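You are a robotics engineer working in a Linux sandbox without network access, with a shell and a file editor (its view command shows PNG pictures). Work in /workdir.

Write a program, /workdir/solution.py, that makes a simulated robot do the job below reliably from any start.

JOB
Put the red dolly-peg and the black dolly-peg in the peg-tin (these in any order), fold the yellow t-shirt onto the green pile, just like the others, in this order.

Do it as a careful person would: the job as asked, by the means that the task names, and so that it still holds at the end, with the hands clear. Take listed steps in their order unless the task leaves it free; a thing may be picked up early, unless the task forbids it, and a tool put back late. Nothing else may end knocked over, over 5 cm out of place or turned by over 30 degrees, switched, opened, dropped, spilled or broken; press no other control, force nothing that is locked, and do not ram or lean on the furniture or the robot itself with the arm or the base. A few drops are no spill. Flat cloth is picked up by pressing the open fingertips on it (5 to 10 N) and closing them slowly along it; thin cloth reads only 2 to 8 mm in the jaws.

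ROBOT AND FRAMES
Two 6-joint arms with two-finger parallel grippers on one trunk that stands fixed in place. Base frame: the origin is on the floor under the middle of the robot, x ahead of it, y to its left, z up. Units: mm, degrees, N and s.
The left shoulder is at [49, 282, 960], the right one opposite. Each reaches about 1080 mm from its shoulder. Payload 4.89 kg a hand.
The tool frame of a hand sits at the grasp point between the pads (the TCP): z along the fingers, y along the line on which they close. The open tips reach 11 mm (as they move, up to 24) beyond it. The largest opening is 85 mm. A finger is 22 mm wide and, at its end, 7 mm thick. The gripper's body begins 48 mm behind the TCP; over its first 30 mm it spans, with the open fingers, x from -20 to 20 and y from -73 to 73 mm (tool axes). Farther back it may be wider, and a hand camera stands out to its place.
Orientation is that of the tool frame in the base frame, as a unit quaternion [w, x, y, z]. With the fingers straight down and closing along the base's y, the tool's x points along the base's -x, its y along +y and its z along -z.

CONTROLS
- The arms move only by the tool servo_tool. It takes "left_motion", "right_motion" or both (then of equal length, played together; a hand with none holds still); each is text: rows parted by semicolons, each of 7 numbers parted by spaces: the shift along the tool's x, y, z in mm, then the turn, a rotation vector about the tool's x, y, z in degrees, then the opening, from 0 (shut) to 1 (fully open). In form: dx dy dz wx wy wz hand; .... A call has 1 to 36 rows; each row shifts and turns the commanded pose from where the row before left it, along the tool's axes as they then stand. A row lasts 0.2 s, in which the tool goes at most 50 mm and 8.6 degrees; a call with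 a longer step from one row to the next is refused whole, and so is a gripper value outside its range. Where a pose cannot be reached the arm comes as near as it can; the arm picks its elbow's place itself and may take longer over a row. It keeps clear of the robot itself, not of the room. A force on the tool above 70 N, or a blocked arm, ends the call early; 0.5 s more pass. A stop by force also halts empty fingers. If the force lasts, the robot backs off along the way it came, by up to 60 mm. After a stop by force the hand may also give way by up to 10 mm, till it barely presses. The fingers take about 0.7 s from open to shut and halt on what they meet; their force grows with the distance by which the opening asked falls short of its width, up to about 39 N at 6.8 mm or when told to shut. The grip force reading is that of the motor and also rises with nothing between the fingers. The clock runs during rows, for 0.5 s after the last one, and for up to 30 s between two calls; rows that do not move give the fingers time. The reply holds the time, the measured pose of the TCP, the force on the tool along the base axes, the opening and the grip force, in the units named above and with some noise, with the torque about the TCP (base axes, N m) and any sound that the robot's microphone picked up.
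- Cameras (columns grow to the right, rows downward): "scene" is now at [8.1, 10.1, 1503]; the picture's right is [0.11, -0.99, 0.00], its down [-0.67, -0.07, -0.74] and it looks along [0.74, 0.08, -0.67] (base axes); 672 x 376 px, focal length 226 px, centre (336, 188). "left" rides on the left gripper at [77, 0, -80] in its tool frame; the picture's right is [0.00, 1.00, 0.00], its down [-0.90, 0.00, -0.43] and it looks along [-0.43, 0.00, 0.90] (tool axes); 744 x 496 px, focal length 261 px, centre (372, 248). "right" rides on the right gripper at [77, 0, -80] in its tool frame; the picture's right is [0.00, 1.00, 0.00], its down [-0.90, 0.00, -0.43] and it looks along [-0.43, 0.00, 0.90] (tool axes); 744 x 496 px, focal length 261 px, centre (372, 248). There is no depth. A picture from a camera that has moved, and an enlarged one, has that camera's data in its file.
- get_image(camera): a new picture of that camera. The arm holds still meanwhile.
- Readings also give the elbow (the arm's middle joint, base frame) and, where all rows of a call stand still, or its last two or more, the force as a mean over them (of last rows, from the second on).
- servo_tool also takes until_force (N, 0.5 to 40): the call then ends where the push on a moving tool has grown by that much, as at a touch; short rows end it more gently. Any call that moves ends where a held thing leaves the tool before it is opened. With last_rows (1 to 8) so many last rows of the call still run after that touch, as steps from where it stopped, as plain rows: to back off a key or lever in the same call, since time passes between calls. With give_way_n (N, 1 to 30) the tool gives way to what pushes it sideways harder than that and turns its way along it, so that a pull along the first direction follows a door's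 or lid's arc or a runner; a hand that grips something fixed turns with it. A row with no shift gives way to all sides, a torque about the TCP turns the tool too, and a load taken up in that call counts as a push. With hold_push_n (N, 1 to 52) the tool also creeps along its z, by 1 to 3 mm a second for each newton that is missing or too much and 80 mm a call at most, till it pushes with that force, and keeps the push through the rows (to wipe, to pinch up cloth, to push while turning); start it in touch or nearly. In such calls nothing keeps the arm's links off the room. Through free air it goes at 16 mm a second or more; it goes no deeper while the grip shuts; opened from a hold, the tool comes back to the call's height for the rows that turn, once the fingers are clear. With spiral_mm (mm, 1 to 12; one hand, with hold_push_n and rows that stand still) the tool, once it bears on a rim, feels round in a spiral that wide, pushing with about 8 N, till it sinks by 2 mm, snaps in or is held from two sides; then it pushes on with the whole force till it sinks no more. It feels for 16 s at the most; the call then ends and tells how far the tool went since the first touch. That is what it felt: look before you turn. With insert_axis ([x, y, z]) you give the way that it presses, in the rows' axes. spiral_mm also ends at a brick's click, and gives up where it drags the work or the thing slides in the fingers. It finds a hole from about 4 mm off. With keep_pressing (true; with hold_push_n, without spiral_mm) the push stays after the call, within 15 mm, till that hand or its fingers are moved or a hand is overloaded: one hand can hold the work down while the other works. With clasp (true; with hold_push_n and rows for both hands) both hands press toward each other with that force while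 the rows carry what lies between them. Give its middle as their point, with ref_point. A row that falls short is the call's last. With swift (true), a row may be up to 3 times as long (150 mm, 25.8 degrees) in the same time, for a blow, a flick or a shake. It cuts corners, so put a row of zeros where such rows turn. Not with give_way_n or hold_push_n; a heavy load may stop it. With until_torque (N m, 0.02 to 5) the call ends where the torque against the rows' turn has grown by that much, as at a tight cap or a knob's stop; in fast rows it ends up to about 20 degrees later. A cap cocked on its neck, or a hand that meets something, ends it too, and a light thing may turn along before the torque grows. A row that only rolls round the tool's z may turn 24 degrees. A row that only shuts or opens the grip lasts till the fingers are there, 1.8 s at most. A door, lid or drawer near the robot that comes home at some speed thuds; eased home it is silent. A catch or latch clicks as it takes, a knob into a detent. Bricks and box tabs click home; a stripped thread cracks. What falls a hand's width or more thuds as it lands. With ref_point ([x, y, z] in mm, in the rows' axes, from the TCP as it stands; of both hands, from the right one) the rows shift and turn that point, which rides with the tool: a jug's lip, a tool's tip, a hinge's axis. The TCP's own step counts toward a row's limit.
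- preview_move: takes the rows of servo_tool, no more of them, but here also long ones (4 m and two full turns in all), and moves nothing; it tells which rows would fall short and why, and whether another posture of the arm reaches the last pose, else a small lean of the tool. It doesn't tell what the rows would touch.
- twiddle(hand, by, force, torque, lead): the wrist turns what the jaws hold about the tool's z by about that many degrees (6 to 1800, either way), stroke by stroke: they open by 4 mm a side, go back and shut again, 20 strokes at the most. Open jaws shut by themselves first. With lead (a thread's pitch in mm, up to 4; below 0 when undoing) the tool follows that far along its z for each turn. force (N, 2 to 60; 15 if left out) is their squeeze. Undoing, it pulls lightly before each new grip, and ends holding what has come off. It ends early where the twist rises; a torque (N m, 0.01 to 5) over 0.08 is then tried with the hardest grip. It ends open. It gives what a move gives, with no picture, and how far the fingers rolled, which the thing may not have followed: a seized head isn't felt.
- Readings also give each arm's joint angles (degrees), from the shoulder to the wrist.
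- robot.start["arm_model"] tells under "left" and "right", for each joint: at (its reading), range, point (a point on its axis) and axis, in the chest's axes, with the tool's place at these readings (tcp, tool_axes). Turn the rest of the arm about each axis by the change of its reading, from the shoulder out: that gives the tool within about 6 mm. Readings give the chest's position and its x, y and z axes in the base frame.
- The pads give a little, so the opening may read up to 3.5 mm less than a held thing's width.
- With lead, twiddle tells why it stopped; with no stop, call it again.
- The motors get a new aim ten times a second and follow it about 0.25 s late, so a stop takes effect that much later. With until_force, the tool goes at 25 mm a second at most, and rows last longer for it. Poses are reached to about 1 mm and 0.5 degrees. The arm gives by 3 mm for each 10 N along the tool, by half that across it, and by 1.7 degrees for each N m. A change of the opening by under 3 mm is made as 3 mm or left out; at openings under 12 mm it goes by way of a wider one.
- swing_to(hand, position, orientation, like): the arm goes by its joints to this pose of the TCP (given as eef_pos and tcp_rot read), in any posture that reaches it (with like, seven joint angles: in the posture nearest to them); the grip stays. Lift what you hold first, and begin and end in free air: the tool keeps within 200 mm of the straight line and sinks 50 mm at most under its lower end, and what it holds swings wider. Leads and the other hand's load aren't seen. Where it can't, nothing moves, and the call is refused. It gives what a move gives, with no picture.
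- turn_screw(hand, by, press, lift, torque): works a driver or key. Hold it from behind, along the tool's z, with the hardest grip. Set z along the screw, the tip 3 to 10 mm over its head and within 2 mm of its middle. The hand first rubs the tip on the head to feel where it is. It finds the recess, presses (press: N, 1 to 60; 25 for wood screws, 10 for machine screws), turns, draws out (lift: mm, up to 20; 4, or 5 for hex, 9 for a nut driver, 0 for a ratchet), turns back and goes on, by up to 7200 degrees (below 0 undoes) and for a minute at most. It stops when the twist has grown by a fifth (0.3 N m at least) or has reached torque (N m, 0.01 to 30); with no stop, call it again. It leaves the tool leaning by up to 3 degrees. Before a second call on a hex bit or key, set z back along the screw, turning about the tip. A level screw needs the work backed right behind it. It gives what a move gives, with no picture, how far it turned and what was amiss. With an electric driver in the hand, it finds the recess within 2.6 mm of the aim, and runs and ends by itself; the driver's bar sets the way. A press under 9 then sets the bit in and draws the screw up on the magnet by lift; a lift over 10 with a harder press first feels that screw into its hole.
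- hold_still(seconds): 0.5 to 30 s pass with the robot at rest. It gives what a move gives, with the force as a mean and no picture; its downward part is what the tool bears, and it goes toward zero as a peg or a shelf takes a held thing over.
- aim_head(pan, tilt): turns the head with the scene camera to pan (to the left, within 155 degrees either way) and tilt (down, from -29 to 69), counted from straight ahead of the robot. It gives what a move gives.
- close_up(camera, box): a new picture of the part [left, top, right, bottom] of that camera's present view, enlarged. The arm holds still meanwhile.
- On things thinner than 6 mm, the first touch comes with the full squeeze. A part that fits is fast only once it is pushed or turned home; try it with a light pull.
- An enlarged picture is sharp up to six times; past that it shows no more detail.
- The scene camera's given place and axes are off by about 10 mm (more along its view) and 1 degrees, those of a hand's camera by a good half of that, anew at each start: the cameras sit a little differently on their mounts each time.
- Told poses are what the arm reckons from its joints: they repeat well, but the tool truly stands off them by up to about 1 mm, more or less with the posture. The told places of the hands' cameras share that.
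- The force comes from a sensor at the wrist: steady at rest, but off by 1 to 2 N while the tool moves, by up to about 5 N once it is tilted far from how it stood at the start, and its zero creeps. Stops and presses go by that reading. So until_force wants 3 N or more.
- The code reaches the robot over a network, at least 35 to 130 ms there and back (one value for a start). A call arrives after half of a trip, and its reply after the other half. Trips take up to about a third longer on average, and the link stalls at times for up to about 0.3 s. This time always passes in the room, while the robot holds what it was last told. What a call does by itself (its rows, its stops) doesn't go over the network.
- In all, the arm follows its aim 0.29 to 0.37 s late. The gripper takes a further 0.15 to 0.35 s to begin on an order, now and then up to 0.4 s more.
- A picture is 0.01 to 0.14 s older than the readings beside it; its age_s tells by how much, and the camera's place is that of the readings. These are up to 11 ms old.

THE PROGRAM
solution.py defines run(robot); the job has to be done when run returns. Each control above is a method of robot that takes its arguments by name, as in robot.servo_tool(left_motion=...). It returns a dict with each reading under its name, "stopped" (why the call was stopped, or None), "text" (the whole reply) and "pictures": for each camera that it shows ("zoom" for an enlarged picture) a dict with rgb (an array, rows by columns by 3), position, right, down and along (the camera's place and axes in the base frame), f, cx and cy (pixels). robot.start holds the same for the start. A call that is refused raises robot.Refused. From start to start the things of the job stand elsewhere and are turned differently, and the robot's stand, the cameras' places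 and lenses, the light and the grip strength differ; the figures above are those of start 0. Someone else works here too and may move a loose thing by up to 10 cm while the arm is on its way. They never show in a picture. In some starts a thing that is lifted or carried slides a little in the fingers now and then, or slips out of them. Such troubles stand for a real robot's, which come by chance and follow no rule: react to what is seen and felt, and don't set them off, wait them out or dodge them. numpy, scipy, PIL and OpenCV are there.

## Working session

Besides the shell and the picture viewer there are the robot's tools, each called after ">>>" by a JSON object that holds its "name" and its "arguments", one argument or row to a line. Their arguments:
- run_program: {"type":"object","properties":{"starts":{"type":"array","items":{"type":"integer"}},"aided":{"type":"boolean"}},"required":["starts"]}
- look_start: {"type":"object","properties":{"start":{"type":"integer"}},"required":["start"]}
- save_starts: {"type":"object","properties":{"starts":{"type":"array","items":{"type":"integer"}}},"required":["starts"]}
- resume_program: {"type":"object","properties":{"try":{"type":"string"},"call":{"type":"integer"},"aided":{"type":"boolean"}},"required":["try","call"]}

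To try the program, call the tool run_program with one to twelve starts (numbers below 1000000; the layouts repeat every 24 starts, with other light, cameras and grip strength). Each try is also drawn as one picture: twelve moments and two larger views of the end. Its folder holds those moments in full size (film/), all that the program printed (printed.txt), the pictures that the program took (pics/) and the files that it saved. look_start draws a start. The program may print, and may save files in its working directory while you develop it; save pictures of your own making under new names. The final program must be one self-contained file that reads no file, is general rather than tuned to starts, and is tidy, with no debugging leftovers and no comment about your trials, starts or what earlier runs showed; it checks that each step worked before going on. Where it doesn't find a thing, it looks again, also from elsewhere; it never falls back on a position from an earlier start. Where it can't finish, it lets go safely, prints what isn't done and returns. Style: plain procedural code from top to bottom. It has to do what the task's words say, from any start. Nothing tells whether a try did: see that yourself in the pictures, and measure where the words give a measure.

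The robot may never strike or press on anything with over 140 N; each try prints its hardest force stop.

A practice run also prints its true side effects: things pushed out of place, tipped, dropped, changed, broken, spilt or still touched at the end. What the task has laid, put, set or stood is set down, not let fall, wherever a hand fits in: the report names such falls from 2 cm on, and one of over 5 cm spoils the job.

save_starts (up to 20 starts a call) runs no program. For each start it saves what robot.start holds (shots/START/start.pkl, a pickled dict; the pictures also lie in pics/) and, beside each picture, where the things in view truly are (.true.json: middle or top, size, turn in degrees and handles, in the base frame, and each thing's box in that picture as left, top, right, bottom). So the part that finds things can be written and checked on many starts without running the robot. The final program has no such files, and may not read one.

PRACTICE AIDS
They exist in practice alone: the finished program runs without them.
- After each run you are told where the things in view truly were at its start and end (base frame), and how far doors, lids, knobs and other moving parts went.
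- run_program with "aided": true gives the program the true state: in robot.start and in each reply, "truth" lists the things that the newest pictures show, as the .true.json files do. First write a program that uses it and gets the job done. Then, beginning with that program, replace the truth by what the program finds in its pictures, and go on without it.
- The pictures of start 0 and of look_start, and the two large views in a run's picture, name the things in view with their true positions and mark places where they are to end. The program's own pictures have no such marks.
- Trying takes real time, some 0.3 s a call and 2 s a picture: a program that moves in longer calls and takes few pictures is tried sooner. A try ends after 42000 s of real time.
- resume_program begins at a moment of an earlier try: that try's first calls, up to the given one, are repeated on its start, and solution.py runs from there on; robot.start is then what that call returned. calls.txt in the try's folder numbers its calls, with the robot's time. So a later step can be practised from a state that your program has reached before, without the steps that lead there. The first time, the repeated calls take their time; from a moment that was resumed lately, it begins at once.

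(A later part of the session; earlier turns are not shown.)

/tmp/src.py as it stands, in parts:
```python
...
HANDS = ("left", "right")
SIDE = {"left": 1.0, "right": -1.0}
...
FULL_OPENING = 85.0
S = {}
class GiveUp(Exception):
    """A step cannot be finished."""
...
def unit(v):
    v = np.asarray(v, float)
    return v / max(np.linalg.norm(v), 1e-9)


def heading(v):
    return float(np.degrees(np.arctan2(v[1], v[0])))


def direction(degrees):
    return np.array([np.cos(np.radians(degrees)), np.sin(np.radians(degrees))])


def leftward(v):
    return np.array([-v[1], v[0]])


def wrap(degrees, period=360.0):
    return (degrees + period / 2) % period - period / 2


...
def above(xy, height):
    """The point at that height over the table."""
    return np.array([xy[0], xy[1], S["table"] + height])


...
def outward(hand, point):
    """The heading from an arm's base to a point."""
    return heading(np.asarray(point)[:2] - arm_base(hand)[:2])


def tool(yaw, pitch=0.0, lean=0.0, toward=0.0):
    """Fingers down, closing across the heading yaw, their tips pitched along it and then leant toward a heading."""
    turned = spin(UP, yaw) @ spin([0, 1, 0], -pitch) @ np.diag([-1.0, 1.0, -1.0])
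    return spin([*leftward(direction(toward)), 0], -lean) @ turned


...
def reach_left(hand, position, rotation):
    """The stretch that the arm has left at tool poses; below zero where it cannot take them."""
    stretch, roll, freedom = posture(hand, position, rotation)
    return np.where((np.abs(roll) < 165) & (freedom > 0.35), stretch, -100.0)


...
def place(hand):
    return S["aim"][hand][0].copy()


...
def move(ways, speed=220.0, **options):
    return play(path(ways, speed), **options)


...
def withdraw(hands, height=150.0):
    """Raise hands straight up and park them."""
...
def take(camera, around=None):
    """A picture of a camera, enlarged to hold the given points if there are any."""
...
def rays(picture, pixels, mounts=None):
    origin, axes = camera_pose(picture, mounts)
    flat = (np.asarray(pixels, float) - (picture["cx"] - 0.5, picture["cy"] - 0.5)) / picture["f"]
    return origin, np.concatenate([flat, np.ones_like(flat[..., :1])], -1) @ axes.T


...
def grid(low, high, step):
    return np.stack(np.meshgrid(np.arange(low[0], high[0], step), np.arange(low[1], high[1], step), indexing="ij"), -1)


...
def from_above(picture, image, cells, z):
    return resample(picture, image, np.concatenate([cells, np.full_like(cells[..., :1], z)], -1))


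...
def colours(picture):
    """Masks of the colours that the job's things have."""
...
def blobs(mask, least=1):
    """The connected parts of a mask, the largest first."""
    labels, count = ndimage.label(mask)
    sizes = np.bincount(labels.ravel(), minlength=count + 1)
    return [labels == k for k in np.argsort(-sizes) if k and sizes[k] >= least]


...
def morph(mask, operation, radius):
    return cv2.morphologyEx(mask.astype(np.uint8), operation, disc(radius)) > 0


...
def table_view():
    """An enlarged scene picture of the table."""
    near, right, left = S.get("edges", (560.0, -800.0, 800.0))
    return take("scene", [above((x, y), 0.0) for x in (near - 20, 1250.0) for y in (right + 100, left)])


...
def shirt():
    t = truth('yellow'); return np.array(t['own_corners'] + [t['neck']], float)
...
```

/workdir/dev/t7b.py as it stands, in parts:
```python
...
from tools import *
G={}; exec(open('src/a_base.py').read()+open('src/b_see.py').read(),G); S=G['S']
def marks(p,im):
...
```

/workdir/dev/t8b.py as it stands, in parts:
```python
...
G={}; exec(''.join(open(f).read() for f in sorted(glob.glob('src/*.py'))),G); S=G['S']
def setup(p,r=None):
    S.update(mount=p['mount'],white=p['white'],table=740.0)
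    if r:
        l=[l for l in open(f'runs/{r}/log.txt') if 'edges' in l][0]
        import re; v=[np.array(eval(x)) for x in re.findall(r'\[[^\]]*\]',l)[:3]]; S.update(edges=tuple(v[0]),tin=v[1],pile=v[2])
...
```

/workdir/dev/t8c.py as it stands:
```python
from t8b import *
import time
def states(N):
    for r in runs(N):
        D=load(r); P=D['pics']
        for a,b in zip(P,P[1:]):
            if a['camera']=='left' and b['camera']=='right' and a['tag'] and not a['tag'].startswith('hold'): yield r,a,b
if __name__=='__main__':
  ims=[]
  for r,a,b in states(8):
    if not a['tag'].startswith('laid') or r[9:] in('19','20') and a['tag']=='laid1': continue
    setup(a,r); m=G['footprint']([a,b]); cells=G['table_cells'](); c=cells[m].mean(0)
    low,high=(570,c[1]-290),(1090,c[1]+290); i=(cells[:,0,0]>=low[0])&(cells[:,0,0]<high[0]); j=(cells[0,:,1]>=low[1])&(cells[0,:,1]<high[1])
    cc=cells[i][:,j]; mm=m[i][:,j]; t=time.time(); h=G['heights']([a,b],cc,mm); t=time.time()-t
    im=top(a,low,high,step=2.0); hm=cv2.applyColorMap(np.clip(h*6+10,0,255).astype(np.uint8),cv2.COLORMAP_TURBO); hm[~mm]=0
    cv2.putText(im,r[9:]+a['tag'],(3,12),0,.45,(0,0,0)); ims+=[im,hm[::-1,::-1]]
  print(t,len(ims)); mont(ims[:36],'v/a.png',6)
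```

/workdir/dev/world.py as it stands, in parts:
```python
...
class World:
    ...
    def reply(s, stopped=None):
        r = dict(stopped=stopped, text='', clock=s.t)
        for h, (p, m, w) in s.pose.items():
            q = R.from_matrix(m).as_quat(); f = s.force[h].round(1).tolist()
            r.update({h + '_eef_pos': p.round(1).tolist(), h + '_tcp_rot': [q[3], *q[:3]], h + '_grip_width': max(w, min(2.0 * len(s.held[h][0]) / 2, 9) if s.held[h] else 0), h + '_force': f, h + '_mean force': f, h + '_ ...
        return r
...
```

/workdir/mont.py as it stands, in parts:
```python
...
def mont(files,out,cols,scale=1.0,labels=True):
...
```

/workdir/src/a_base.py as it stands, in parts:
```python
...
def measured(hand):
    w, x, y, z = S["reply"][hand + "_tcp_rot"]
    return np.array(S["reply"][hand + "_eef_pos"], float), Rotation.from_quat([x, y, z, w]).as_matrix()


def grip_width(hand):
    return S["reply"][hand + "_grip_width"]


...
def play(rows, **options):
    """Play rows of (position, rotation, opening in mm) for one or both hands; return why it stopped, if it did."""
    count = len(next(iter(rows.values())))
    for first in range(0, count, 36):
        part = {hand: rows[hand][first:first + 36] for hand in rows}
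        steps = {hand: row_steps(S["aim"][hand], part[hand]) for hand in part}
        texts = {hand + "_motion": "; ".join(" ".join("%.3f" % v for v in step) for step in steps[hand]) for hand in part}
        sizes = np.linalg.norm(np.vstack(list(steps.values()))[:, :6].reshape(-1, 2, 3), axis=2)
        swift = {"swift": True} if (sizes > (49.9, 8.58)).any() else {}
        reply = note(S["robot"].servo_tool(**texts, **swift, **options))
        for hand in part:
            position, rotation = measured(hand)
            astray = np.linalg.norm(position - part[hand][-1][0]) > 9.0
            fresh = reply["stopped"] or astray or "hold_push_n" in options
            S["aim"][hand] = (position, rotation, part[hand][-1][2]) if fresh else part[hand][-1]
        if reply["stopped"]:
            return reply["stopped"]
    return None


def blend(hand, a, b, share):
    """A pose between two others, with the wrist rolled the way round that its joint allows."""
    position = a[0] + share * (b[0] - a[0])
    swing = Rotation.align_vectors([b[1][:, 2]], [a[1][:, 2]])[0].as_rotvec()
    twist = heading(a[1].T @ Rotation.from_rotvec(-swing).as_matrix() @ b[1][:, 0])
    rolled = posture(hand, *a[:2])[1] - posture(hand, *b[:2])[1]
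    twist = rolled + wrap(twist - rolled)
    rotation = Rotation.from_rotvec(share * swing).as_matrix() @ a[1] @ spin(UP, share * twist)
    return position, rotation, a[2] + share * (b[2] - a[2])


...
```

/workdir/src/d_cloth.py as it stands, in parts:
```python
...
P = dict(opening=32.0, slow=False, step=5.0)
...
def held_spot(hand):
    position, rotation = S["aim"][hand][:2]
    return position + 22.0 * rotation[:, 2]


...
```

```bash
cd /workdir && cp src/d_cloth.py dev/old2_d_cloth.py && rm src/d_cloth.py && cat > src/d_shirt.py <<'E'


# ---------------------------------------------------------------- seeing the shirt

CELL = 2.0
BODY_WIDTH, BODY_LENGTH = 316.0, 438.0


def cloth_pixels(picture):
    """The pixels that show the yellow shirt."""
    if "cloth" not in picture:
        parts = blobs(morph(colours(picture)["yellow"], cv2.MORPH_CLOSE, 2), 40)
        large = [part for part in parts if part.sum() > 0.05 * parts[0].sum()]
        picture["cloth"] = ndimage.binary_fill_holes(np.any(large or [np.zeros(picture["rgb"].shape[:2], bool)], 0))
    return picture["cloth"]


def table_cells():
    near, right, left = S["edges"]
    return grid((near - 60, right), (1300.0, left), CELL)


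def value_at(image, spots):
    """An image of the table's cells, read at spots."""
    index = (np.asarray(spots) - (S["edges"][0] - 60, S["edges"][1])) / CELL
    return ndimage.map_coordinates(image, np.moveaxis(index, -1, 0), order=1, mode="nearest")


def clear_pixels(picture):
    """The pixels in which a hand's own fingers cannot be."""
    rows, columns = np.indices(picture["rgb"].shape[:2])
    return (rows < picture["cy"] + 0.14 * picture["f"]) | (np.abs(columns - picture["cx"]) > 0.9 * picture["f"])


def footprint(pictures, level):
    """The cells that the shirt covers at a level over the table, in all pictures that show them."""
    cells, z = table_cells(), S["table"] + level
    shown, denied = np.zeros((2, *cells.shape[:2]), bool)
    for picture in pictures:
        cloth = cloth_pixels(picture)
        shown |= from_above(picture, cloth, cells, z) > 0.5
        if picture["camera"] != "scene":
            denied |= from_above(picture, clear_pixels(picture) & ~cloth, cells, z) > 0.5
    parts = blobs(morph(shown & ~denied, cv2.MORPH_OPEN, 1), 300)
    return ndimage.binary_fill_holes(parts[0]) if parts else None


def heights(pictures, mask, base):
    """The height of the cloth over each cell, from where its weave matches in two pictures."""
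    part = ndimage.find_objects(morph(mask, cv2.MORPH_DILATE, 8).astype(int))[0]
    cells, weight = table_cells()[part], morph(mask, cv2.MORPH_ERODE, 1)[part].astype(np.float32)
    shades = [np.log(cv2.GaussianBlur(p["rgb"].astype(np.float32), (0, 0), 0.6)[..., :2].mean(2) + 6.0) for p in pictures]
    levels = np.arange(-4.0, 70.0, 2.0)
    scores = []
    for level in levels:
        seen = [from_above(p, shade, cells, S["table"] + base + level) for p, shade in zip(pictures, shades)]
        a, b = (np.clip(s - cv2.GaussianBlur(s, (0, 0), 2.5), -0.05, 0.05) * weight for s in seen)
        ab, aa, bb = (cv2.GaussianBlur(v, (0, 0), 4.0) for v in (a * b, a * a, b * b))
        scores.append(ab / np.sqrt(aa * bb + 1e-12) - 0.001 * level)
    result = np.zeros(mask.shape)
    result[part] = ndimage.median_filter(levels[np.argmax(scores, 0)], 5)
    return result * mask


def outline_of(mask):
    """Points about 2 mm apart round a footprint, anticlockwise."""
    contour = max(cv2.findContours(mask.astype(np.uint8), cv2.RETR_EXTERNAL, cv2.CHAIN_APPROX_NONE)[0], key=len)[:, 0]
    points = ndimage.gaussian_filter1d(table_cells()[contour[:, 1], contour[:, 0]], 1.5, axis=0, mode="wrap")
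    points = points if cv2.contourArea(points.astype(np.float32), True) > 0 else points[::-1]
    run = np.concatenate([[0.0], np.cumsum(np.linalg.norm(np.diff(points, axis=0), axis=1))])
    return np.stack([np.interp(np.arange(0.0, run[-1], CELL), run, points[:, k]) for k in (0, 1)], 1)


def corners_of(outline):
    """The outline's outer corners as (tip, outward direction, degrees by which the outline turns there)."""
    before, after = outline - np.roll(outline, 17, 0), np.roll(outline, -17, 0) - outline
    turn = wrap(np.degrees(np.arctan2(*after.T[::-1]) - np.arctan2(*before.T[::-1])))
    peaks = np.nonzero((turn >= ndimage.maximum_filter1d(turn, 25, mode="wrap")) & (turn > 35))[0]
    return [(outline[k], unit(unit(before[k]) - unit(after[k])), turn[k]) for k in peaks]


def describe(pictures, level=3.0, base=0.0):
    """What two pictures from above show of the shirt, or None."""
    mask = footprint(pictures, base + level)
    if mask is None:
        return None
    cells, outline = table_cells(), outline_of(mask)
    printed = np.any([from_above(p, colours(p)["purple"], cells, S["table"] + base + level) > 0.5 for p in pictures], 0)
    inside = CELL * (ndimage.distance_transform_edt(mask) - ndimage.distance_transform_edt(~mask) + 0.5 - mask)
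    return dict(spots=cells[mask], middle=cells[mask].mean(0), outline=outline, corners=corners_of(outline), inside=inside,
                height=heights(pictures, mask, base), print=cells[printed & (inside > 6)])


def look_down(middle):
    """Pictures of both hands' cameras from high over the near half of the table, either side of a y."""
    ways = {}
    for hand in HANDS:
        position = above((S["edges"][0] + 140, middle + 150.0 * SIDE[hand]), 390.0)
        while reach_left(hand, position, tool(0.0, 9.0)) < 10:
            position[:2] -= 10.0 * direction(outward(hand, position))
        lifted = np.array([*(0.7 * place(hand) + 0.3 * position)[:2], max(place(hand)[2], S["table"] + 190)])
        ways[hand] = [(lifted, None, None), (position, tool(0.0, 9.0), FULL_OPENING)]
    move(ways, speed=400.0)
    return [take(hand) for hand in HANDS]


def look_at_shirt(middle=None, level=3.0):
    """The shirt as seen from above a y, or else from above where the scene camera shows it."""
    for _ in range(4):
        if middle is None:
            withdraw(HANDS)
            rough = footprint([table_view()], 10.0)
            middle = np.mean(S["edges"][1:]) if rough is None else table_cells()[rough][:, 1].mean()
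        seen = describe(look_down(middle), level)
        if seen is not None and abs(seen["middle"][1] - middle) < 130:
            return seen
        middle = seen and seen["middle"][1]
    raise GiveUp("the shirt was not found on the table")


def hanging_shirt():
    """How far the shirt hangs below the two hands that hold it, and whether its print faces the robot."""
    top = np.mean([held_spot(hand) for hand in HANDS], 0)
    picture = take("scene", [top + (x, y, z) for x in (-60, 60) for y in (-340, 340) for z in (-520, 60)])
    cloth = cloth_pixels(picture)
    if not cloth.any():
        return 400.0, True
    origin, ways = rays(picture, np.argwhere(cloth)[:, ::-1])
    lowest = np.percentile(origin[2] + ways[:, 2] * (top[0] - origin[0]) / ways[:, 0], 0.1)
    return np.clip(top[2] - lowest, 150.0, 450.0), colours(picture)["purple"][cloth].mean() > 0.004


def find_hem(seen):
    """The two corners between which the outline is most like a hem that lies flat, or None."""
    best = None
    for first, second in itertools.permutations(seen["corners"], 2):
        span = second[0] - first[0]
        length, inward = np.linalg.norm(span), leftward(unit(span))
        if not 255 < length < 350:
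            continue
        edge = first[0] + np.linspace(0.08, 0.92, 16)[:, None] * span
        band = edge[2:-2] + np.arange(16.0, 90.0, 12.0)[:, None, None] * inward
        if value_at(seen["inside"], band).min() < 0:
            continue
        flaw = (abs(length - 312) / 25 + np.abs(value_at(seen["inside"], edge)).mean() / 5
                + max(value_at(seen["height"], band).mean() - 5, 0) / 2.5
                + sum(abs(corner[2] - 85) / 50 + abs(corner[1] @ inward + 0.7) for corner in (first, second)))
        if best is None or flaw < best[0]:
            best = flaw, first, second
    return best


def to_table(lie, local):
    """Spots of the shirt (across to its left, up from its hem) on the table, for a lie (x, y, heading, skew)."""
    local, ahead = np.asarray(local, float), direction(lie[2])
    return lie[:2] + local[..., :1] * (leftward(ahead) + lie[3] * ahead) + local[..., 1:] * ahead


def to_shirt(lie, spots):
    ahead = direction(lie[2])
    across = (spots - lie[:2]) @ leftward(ahead)
    return np.stack([across, (spots - lie[:2]) @ ahead - lie[3] * across], -1)


def fit_shirt(seen):
    """The lie (x, y, heading, skew, width, where the hem ends) of an open shirt that fits best, and its misfit in mm."""
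    def misfit(lie):
        half = [(lie[4] / 2, up) for up in range(50, 231, 30)] + [(across, lie[5]) for across in (20, 60, 100, 130)]
        half += [(125, 406), (100, 417), (75, 428), (52, BODY_LENGTH - 2), (15, 424)]
        local = np.array(half + [(-across, up) for across, up in half])
        return np.append(value_at(seen["inside"], to_table(lie, local)),
                         [0.4 * (lie[4] - BODY_WIDTH), 0.2 * (lie[5] - 10), 20 * lie[3]])

    fits = [least_squares(misfit, [*seen["middle"] - 230 * direction(turn), turn, 0.0, BODY_WIDTH, 10.0], loss="soft_l1",
                          f_scale=4.0, x_scale=(1, 1, 0.3, 0.005, 1, 1), diff_step=None, max_nfev=40)
            for turn in range(0, 360, 45)]
    best = min(fits, key=lambda fit: fit.cost)
    return best.x, np.abs(best.fun).mean()


def unevenness(seen, lie):
    """The height of the highest folds on the shirt's body."""
    return np.percentile(value_at(seen["height"], to_table(lie, grid((-120, 60), (121, 380), 8.0))), 95)
E
cat > dev/t10.py <<'E'
from t8c import *
ims=[]
for r,a,b in states(8):
    if a['tag'] in('heap','dragged') and r[9:] not in('1',): continue
    setup(a,r); t=time.time(); s=G['describe']([a,b]); t1=time.time(); hem=G['find_hem'](s); lie,mis=G['fit_shirt'](s); un=G['unevenness'](s,lie)
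    c=s['middle']; low,high=(570,c[1]-290),(1090,c[1]+290); im=top(a,low,high,step=2.0)
    px=lambda q:(int((high[1]-q[1])/2),int((high[0]-q[0])/2))
    for q in s['corners']: cv2.circle(im,px(q[0]),3,(255,0,0),1)
    if hem: cv2.line(im,px(hem[1][0]),px(hem[2][0]),(0,255,0),1)
    if mis<9:
        h=[(lie[4]/2,lie[5]),(lie[4]/2,390),(52,438),(0,424)]; P=G['to_table'](lie,h+[(-u,v) for u,v in h[::-1]]); cv2.polylines(im,[np.array([px(q) for q in P])],True,(255,255,255),1)
    cv2.putText(im,'%s%s hem %s mis %.1f un %d'%(r[9:],a['tag'],hem and '%.1f'%hem[0],mis,un),(3,12),0,.45,(0,0,0)); ims.append(im)
    if mis<9: print(r[9:],a['tag'],lie.round(2),round(mis,1),un,len(s['print']),round(t1-t,2),round(time.time()-t1,2))
mont(ims,'v/a.png',6)
E
python3 dev/t10.py
```

```text
0 laid1 [ 5.4363e+02 -7.7900e+00  3.7500e+00  1.0000e-02  2.7590e+02  6.5330e+01] 5.7 30.0 0 0.27 0.09
1 laid1 [ 5.8802e+02 -3.5700e+00 -5.4900e+00 -3.0000e-02  3.2049e+02  5.0110e+01] 4.2 16.0 0 0.26 0.09
3 laid1 [ 7.6887e+02  3.4012e+02  2.7685e+02 -9.0000e-02  3.0353e+02  1.1387e+02] 8.4 18.0 0 0.25 0.1
3 laid2 [6.1694e+02 3.7460e+01 1.9900e+00 1.0000e-02 3.1243e+02 1.7250e+01] 1.5 6.0 0 0.27 0.08
5 laid0 [ 1.09922e+03 -6.16000e+00  1.75910e+02 -1.20000e-01  3.13370e+02
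  5.41500e+01] 7.9 20.0 0 0.25 0.09
5 laid1 [ 5.9835e+02 -1.9800e+00 -1.1100e+00  2.0000e-02  3.1673e+02  3.9630e+01] 3.1 10.0 0 0.28 0.08
12 laid1 [584.63 -10.56   0.86  -0.   295.92  52.16] 4.9 24.024745303263142 0 0.27 0.09
12 laid2 [8.2436e+02 2.2326e+02 2.6857e+02 2.0000e-02 3.1140e+02 1.0639e+02] 7.5 22.0 0 0.26 0.09
12 laid3 [ 6.0666e+02  6.0300e+00 -8.9000e-01  3.0000e-02  3.1363e+02  2.8550e+01] 1.5 8.0 0 0.26 0.07
13 laid0 [5.5805e+02 4.6000e+01 3.5322e+02 4.0000e-02 2.8264e+02 8.0130e+01] 7.9 30.0 305 0.25 0.09
13 laid1 [ 5.4886e+02 -1.3390e+01  5.1300e+00  6.0000e-02  2.8318e+02  6.5880e+01] 5.3 28.0 0 0.27 0.09
13 laid2 [ 8.5933e+02  2.2658e+02  2.5918e+02 -1.0000e-01  3.0893e+02  1.0534e+02] 7.0 20.0 0 0.27 0.09
13 laid3 [ 6.1342e+02  9.1400e+00 -1.1400e+00  2.0000e-02  3.2113e+02  1.7290e+01] 0.9 6.0 0 0.28 0.09
19 laid0 [ 8.0767e+02 -1.0055e+02  8.7870e+01  5.0000e-02  3.1359e+02  1.0461e+02] 8.0 15.171750904281247 0 0.26 0.09
20 laid0 [648.53  78.97  24.18   0.   302.14  50.34] 8.1 22.0 0 0.26 0.09
```

View /workdir/v/a.png

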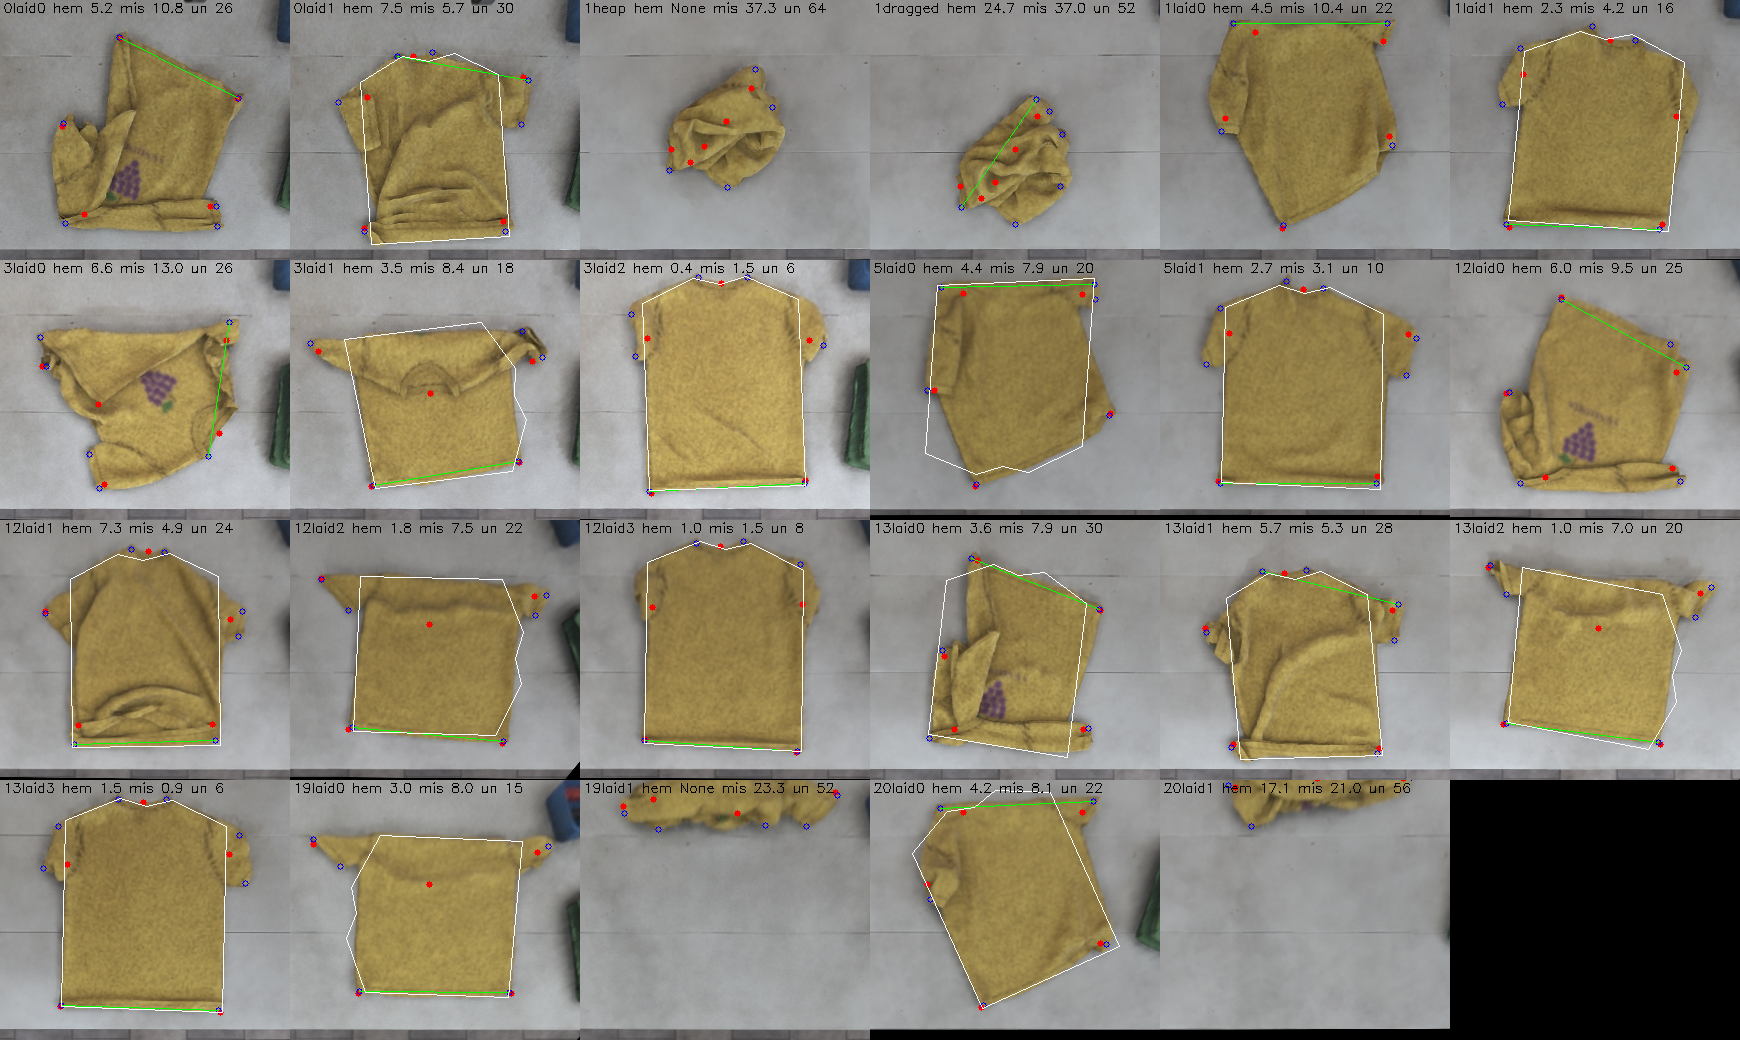

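```bash
cd /workdir && python3 - <<'E'
import re
s=open('src/d_shirt.py').read()
a=s.index('def find_hem'); b=s.index('def to_table')
s=s[:a]+'''def find_hem(seen):
    """The flaw and the two corners of the stretch of outline that is most like a hem lying flat, or None."""
    best = None
    for first, second in itertools.permutations(seen["corners"], 2):
        span = second[0] - first[0]
        length, inward = np.linalg.norm(span), leftward(unit(span))
        if not 215 < length < 355:
            continue
        edge = first[0] + np.linspace(0.08, 0.92, 16)[:, None] * span
        band = edge[2:-2] + np.array([16.0, 26.0, 36.0, 50.0, 70.0])[:, None, None] * inward
        if value_at(seen["inside"], band).min() < -5:
            continue
        flaw = (abs(length - 312) / 25 + np.abs(value_at(seen["inside"], edge)).mean() / 5
                + max(np.median(value_at(seen["height"], band)) - 6, 0) / 2
                + sum(abs(corner[2] - 80) / 60 + abs(corner[1] @ inward + 0.7) for corner in (first, second)))
        if best is None or flaw < best[0]:
            best = flaw, first, second
    return best


'''+s[b:]
s=s.replace("(turn > 35)","(turn > 27)")
open('src/d_shirt.py','w').write(s)
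E
cat > dev/t10.py <<'E'
from t8c import *
ims=[]
for r,a,b in states(8):
    if not a['tag'].startswith('laid'): continue
    setup(a,r); s=G['describe']([a,b]); hem=G['find_hem'](s)
    T=np.array([t for t in a['truth'] if 'yellow' in t['name']][0]['own_corners'])[:2,:2]
    e=hem and min(np.linalg.norm(T[o]-[hem[1][0],hem[2][0]],axis=1).max() for o in([0,1],[1,0]))
    print(r[9:],a['tag'],hem and (round(hem[0],1),'err',round(e)),end=' | ')
E
python3 dev/t10.py
```

```text
0 laid0 (np.float64(4.1), 'err', 3) | 0 laid1 (np.float64(4.3), 'err', 350) | 1 laid0 (np.float64(6.7), 'err', 420) | 1 laid1 (np.float64(1.3), 'err', 13) | 3 laid0 (np.float64(5.6), 'err', 378) | 3 laid1 (np.float64(3.2), 'err', 5) | 3 laid2 (np.float64(0.6), 'err', 7) | 5 laid0 (np.float64(4.9), 'err', 5) | 5 laid1 (np.float64(2.5), 'err', 14) | 12 laid0 (np.float64(4.9), 'err', 382) | 12 laid1 (np.float64(6.1), 'err', 40) | 12 laid2 (np.float64(1.7), 'err', 8) | 12 laid3 (np.float64(0.9), 'err', 3) | 13 laid0 (np.float64(3.0), 'err', 13) | 13 laid1 (np.float64(3.9), 'err', 350) | 13 laid2 (np.float64(0.9), 'err', 6) | 13 laid3 (np.float64(0.9), 'err', 5) | 19 laid0 (np.float64(2.7), 'err', 5) | 19 laid1 (np.float64(19.7), 'err', 147) | 20 laid0 (np.float64(3.7), 'err', 300) | 20 laid1 (np.float64(15.2), 'err', 130) | 
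```

```bash
cd /workdir && cat > dev/t10.py <<'E'
from t8c import *
import itertools
globals().update({k:G[k] for k in('value_at','leftward','unit','heading')})
for r,a,b in states(8):
    if not a['tag'].startswith('laid0') or r[9:] not in ('1','5','20','12'): continue
    setup(a,r); seen=G['describe']([a,b])
    T=np.array([t for t in a['truth'] if 'yellow' in t['name']][0]['own_corners'])[:,:2]; print(r,T.round().tolist(),[(c[0].round().tolist(),round(heading(c[1])),round(c[2])) for c in seen['corners']])
    for first, second in itertools.permutations(seen["corners"], 2):
        span = second[0] - first[0]
        length, inward = np.linalg.norm(span), leftward(unit(span))
        if not 215 < length < 355: continue
        edge = first[0] + np.linspace(0.08, 0.92, 16)[:, None] * span
        band = edge[2:-2] + np.array([16.0, 26.0, 36.0, 50.0, 70.0])[:, None, None] * inward
        if value_at(seen["inside"], band).min() < -5: continue
        d=np.abs(value_at(seen["inside"], edge)).mean()
        if d<20: print('   ',first[0].round(),second[0].round(),round(length),'dev',round(d,1),'h',np.median(value_at(seen["height"], band)).round(1),[round(c[1]@inward,2) for c in(first,second)],'in',round(heading(inward)))
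E
python3 dev/t10.py | sed 's/np.float64//g'
```

```text
008_start1 [[817.0, -163.0], [634.0, 52.0], [854.0, 165.0], [1008.0, -150.0]] [([744.0, -140.0], -123, 28), ([800.0, -169.0], -104, 41), ([1044.0, -159.0], -45, 100), ([1042.0, 149.0], 36, 65), ([827.0, 173.0], 138, 44), ([640.0, 50.0], 159, 75)]
    [1044. -159.] [1042.  149.] 309 dev 2.1 h 17.0 [(-0.7), (-0.81)] in -180
    [1042.  149.] [827. 173.] 216 dev 19.2 h 17.0 [(-0.67), (-0.59)] in -96
    [827. 173.] [640.  50.] 225 dev 8.2 h 10.3 [(-0.97), (-0.81)] in -57
    [640.  50.] [ 744. -140.] 217 dev 11.2 h 4.0 [(-0.64), (-0.88)] in 29
008_start5 [[784.0, -191.0], [638.0, 78.0], [830.0, 161.0], [1022.0, -135.0]] [([779.0, -189.0], -98, 50), ([1011.0, -161.0], -116, 69), ([1040.0, -159.0], -55, 67), ([1036.0, 147.0], 46, 70), ([828.0, 175.0], 119, 60), ([642.0, 76.0], 157, 71)]
    [1011. -161.] [1036.  147.] 310 dev 18.7 h 9.4 [(0.36), (-0.64)] in 175
    [1040. -159.] [1036.  147.] 306 dev 6.7 h 13.6 [(-0.56), (-0.7)] in -179
    [642.  76.] [ 779. -189.] 298 dev 17.7 h 4.0 [(-0.63), (-0.57)] in 27
008_start12 [[865.0, -161.0], [1016.0, 70.0], [824.0, 180.0], [674.0, -152.0]] [([647.0, -167.0], -108, 88), ([874.0, -180.0], -74, 50), ([921.0, -147.0], -39, 46), ([1011.0, 69.0], 24, 72), ([825.0, 174.0], 28, 72), ([643.0, 153.0], 139, 45)]
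    [ 874. -180.] [1011.   69.] 284 dev 16.2 h 6.0 [(-0.7), (-0.61)] in 151
    [ 921. -147.] [1011.   69.] 235 dev 5.1 h 6.0 [(-0.96), (-0.69)] in 157
    [643. 153.] [ 647. -167.] 320 dev 17.2 h 6.0 [(-0.75), (-0.32)] in 1
008_start20 [[763.0, 1.0], [635.0, 238.0], [881.0, 347.0], [1025.0, 37.0]] [([640.0, 235.0], 156, 72), ([761.0, -11.0], -124, 66), ([1046.0, 16.0], -53, 93), ([1033.0, 321.0], 39, 55), ([911.0, 357.0], 98, 34), ([851.0, 341.0], 115, 40)]
    [640. 235.] [761. -11.] 274 dev 9.1 h 4.0 [(-0.64), (-0.87)] in 26
    [1046.   16.] [1033.  321.] 306 dev 5.9 h 12.4 [(-0.56), (-0.8)] in -178
    [911. 357.] [640. 235.] 297 dev 4.3 h 8.0 [(-0.96), (-0.74)] in -66
    [851. 341.] [640. 235.] 236 dev 2.9 h 6.7 [(-1.0), (-0.77)] in -63
```

```bash
cd /workdir && python3 - <<'E'
s=open('src/d_shirt.py').read()
a=s.index('def find_hem'); b=s.index('def to_table')
s=s[:a]+'''def find_hem(seen, likely):
    """The flaw and the two corners of the edge that is most like a flat hem with the body toward a heading, if given."""
    best = np.inf, None, None
    for first, second in itertools.permutations(seen["corners"], 2):
        span = second[0] - first[0]
        length, inward = np.linalg.norm(span), leftward(unit(span))
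        if not 215 < length < 355:
            continue
        edge = first[0] + np.linspace(0.08, 0.92, 16)[:, None] * span
        band = edge[2:-2] + np.array([16.0, 26.0, 36.0, 50.0, 70.0])[:, None, None] * inward
        if value_at(seen["inside"], band).min() < -5:
            continue
        bulge = value_at(seen["inside"], edge)
        flaw = (abs(length - 308) / 30 + np.maximum(bulge / 15, -bulge / 4).mean()
                + max(np.median(value_at(seen["height"], band)) - 4, 0) / 1.5
                + abs(first[1] @ inward + 0.7) + abs(second[1] @ inward + 0.7)
                + (0.5 if likely is None else abs(wrap(heading(inward) - likely)) / 45))
        if flaw < best[0]:
            best = flaw, first, second
    return best


def sleeve_ends(seen, first, second):
    """The tips that stand out farthest to either side of the body, well away from the hem between two corners."""
    across = unit(second[0] - first[0])
    up = (seen["outline"] - first[0]) @ leftward(across)
    upper = seen["outline"][up > 0.45 * up.max()]
    return [tip_toward(seen, upper, unit(side * across + 0.25 * leftward(across))) for side in (-1, 1)]


def tip_toward(seen, points, way):
    """The outline's farthest point in a direction and the outward direction of the cloth that ends there."""
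    tip = points[np.argmax(points @ way)]
    return tip, unit(tip - seen["spots"][np.linalg.norm(seen["spots"] - tip, axis=1) < 45].mean(0))


def far_tips(seen, turn):
    """The two ends of the footprint along its longest line, turned by some degrees."""
    outline = seen["outline"]
    distances = np.linalg.norm(outline[:, None] - outline, axis=2)
    a, b = np.unravel_index(distances.argmax(), distances.shape)
    way = direction(heading(outline[a] - outline[b]) + turn)
    return [(outline[np.argmax(side * outline @ way)], side * way) for side in (-1, 1)]


'''+s[b:]
s=s.replace(", diff_step=None","")
open('src/d_shirt.py','w').write(s)

s=open('src/a_base.py').read()
old=s[s.index("        for hand in part:\n            position, rotation = measured(hand)"):s.index("def blend")]
new='''        short = any(np.linalg.norm(measured(hand)[0] - part[hand][-1][0]) > 20.0 for hand in part)
        stopped = reply["stopped"] or ("fell short" if short else None)
        for hand in part:
            position, rotation = measured(hand)
            opening = part[hand][-1][2] if not stopped else grip_width(hand) * (grip_width(hand) > 12)
            astray = np.linalg.norm(position - part[hand][-1][0]) > 9.0
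            S["aim"][hand] = (position, rotation, opening) if stopped or astray else part[hand][-1]
        if stopped:
            return stopped
    return None


'''
open('/tmp/old.txt','w').write(old)
print(old)
E
cat > dev/t10.py <<'E'
from t8c import *
for r,a,b in states(8):
    if not a['tag'].startswith('laid'): continue
    setup(a,r); s=G['describe']([a,b]); n=r[9:]+a['tag']
    hem=G['find_hem'](s,180 if n in('0laid0','12laid0','13laid0','3laid0') else 0)
    T=np.array([t for t in a['truth'] if 'yellow' in t['name']][0]['own_corners'])[:,:2]
    err=lambda T,P:round(min(np.linalg.norm(T[o]-[P[0][0],P[1][0]],axis=1).max() for o in([0,1],[1,0])))
    if hem[1]: print(n,round(hem[0],1),'err',err(T[:2],hem[1:]),'S',err(T[2:],G['sleeve_ends'](s,*hem[1:])),end=' | ')
E
python3 dev/t10.py
```

```text
        for hand in part:
            position, rotation = measured(hand)
            astray = np.linalg.norm(position - part[hand][-1][0]) > 9.0
            fresh = reply["stopped"] or astray or "hold_push_n" in options
            S["aim"][hand] = (position, rotation, part[hand][-1][2]) if fresh else part[hand][-1]
        if reply["stopped"]:
            return reply["stopped"]
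    return None



0laid0 4.6 err 3 S 43 | 0laid1 7.5 err 350 S 307 | 1laid0 3.8 err 18 S 37 | 1laid1 0.8 err 13 S 53 | 3laid0 4.9 err 378 S 311 | 3laid1 1.5 err 5 S 30 | 3laid2 0.2 err 7 S 57 | 5laid0 2.3 err 5 S 30 | 5laid1 3.2 err 14 S 66 | 12laid0 3.9 err 21 S 38 | 12laid1 6.8 err 40 S 28 | 12laid2 0.7 err 8 S 24 | 12laid3 1.7 err 3 S 66 | 13laid0 2.0 err 13 S 54 | 13laid1 3.7 err 12 S 16 | 13laid2 0.4 err 6 S 25 | 13laid3 1.9 err 5 S 50 | 19laid0 0.9 err 5 S 25 | 19laid1 25.6 err 147 S 60 | 20laid0 2.5 err 12 S 31 | 20laid1 22.5 err 130 S 101 | 
```

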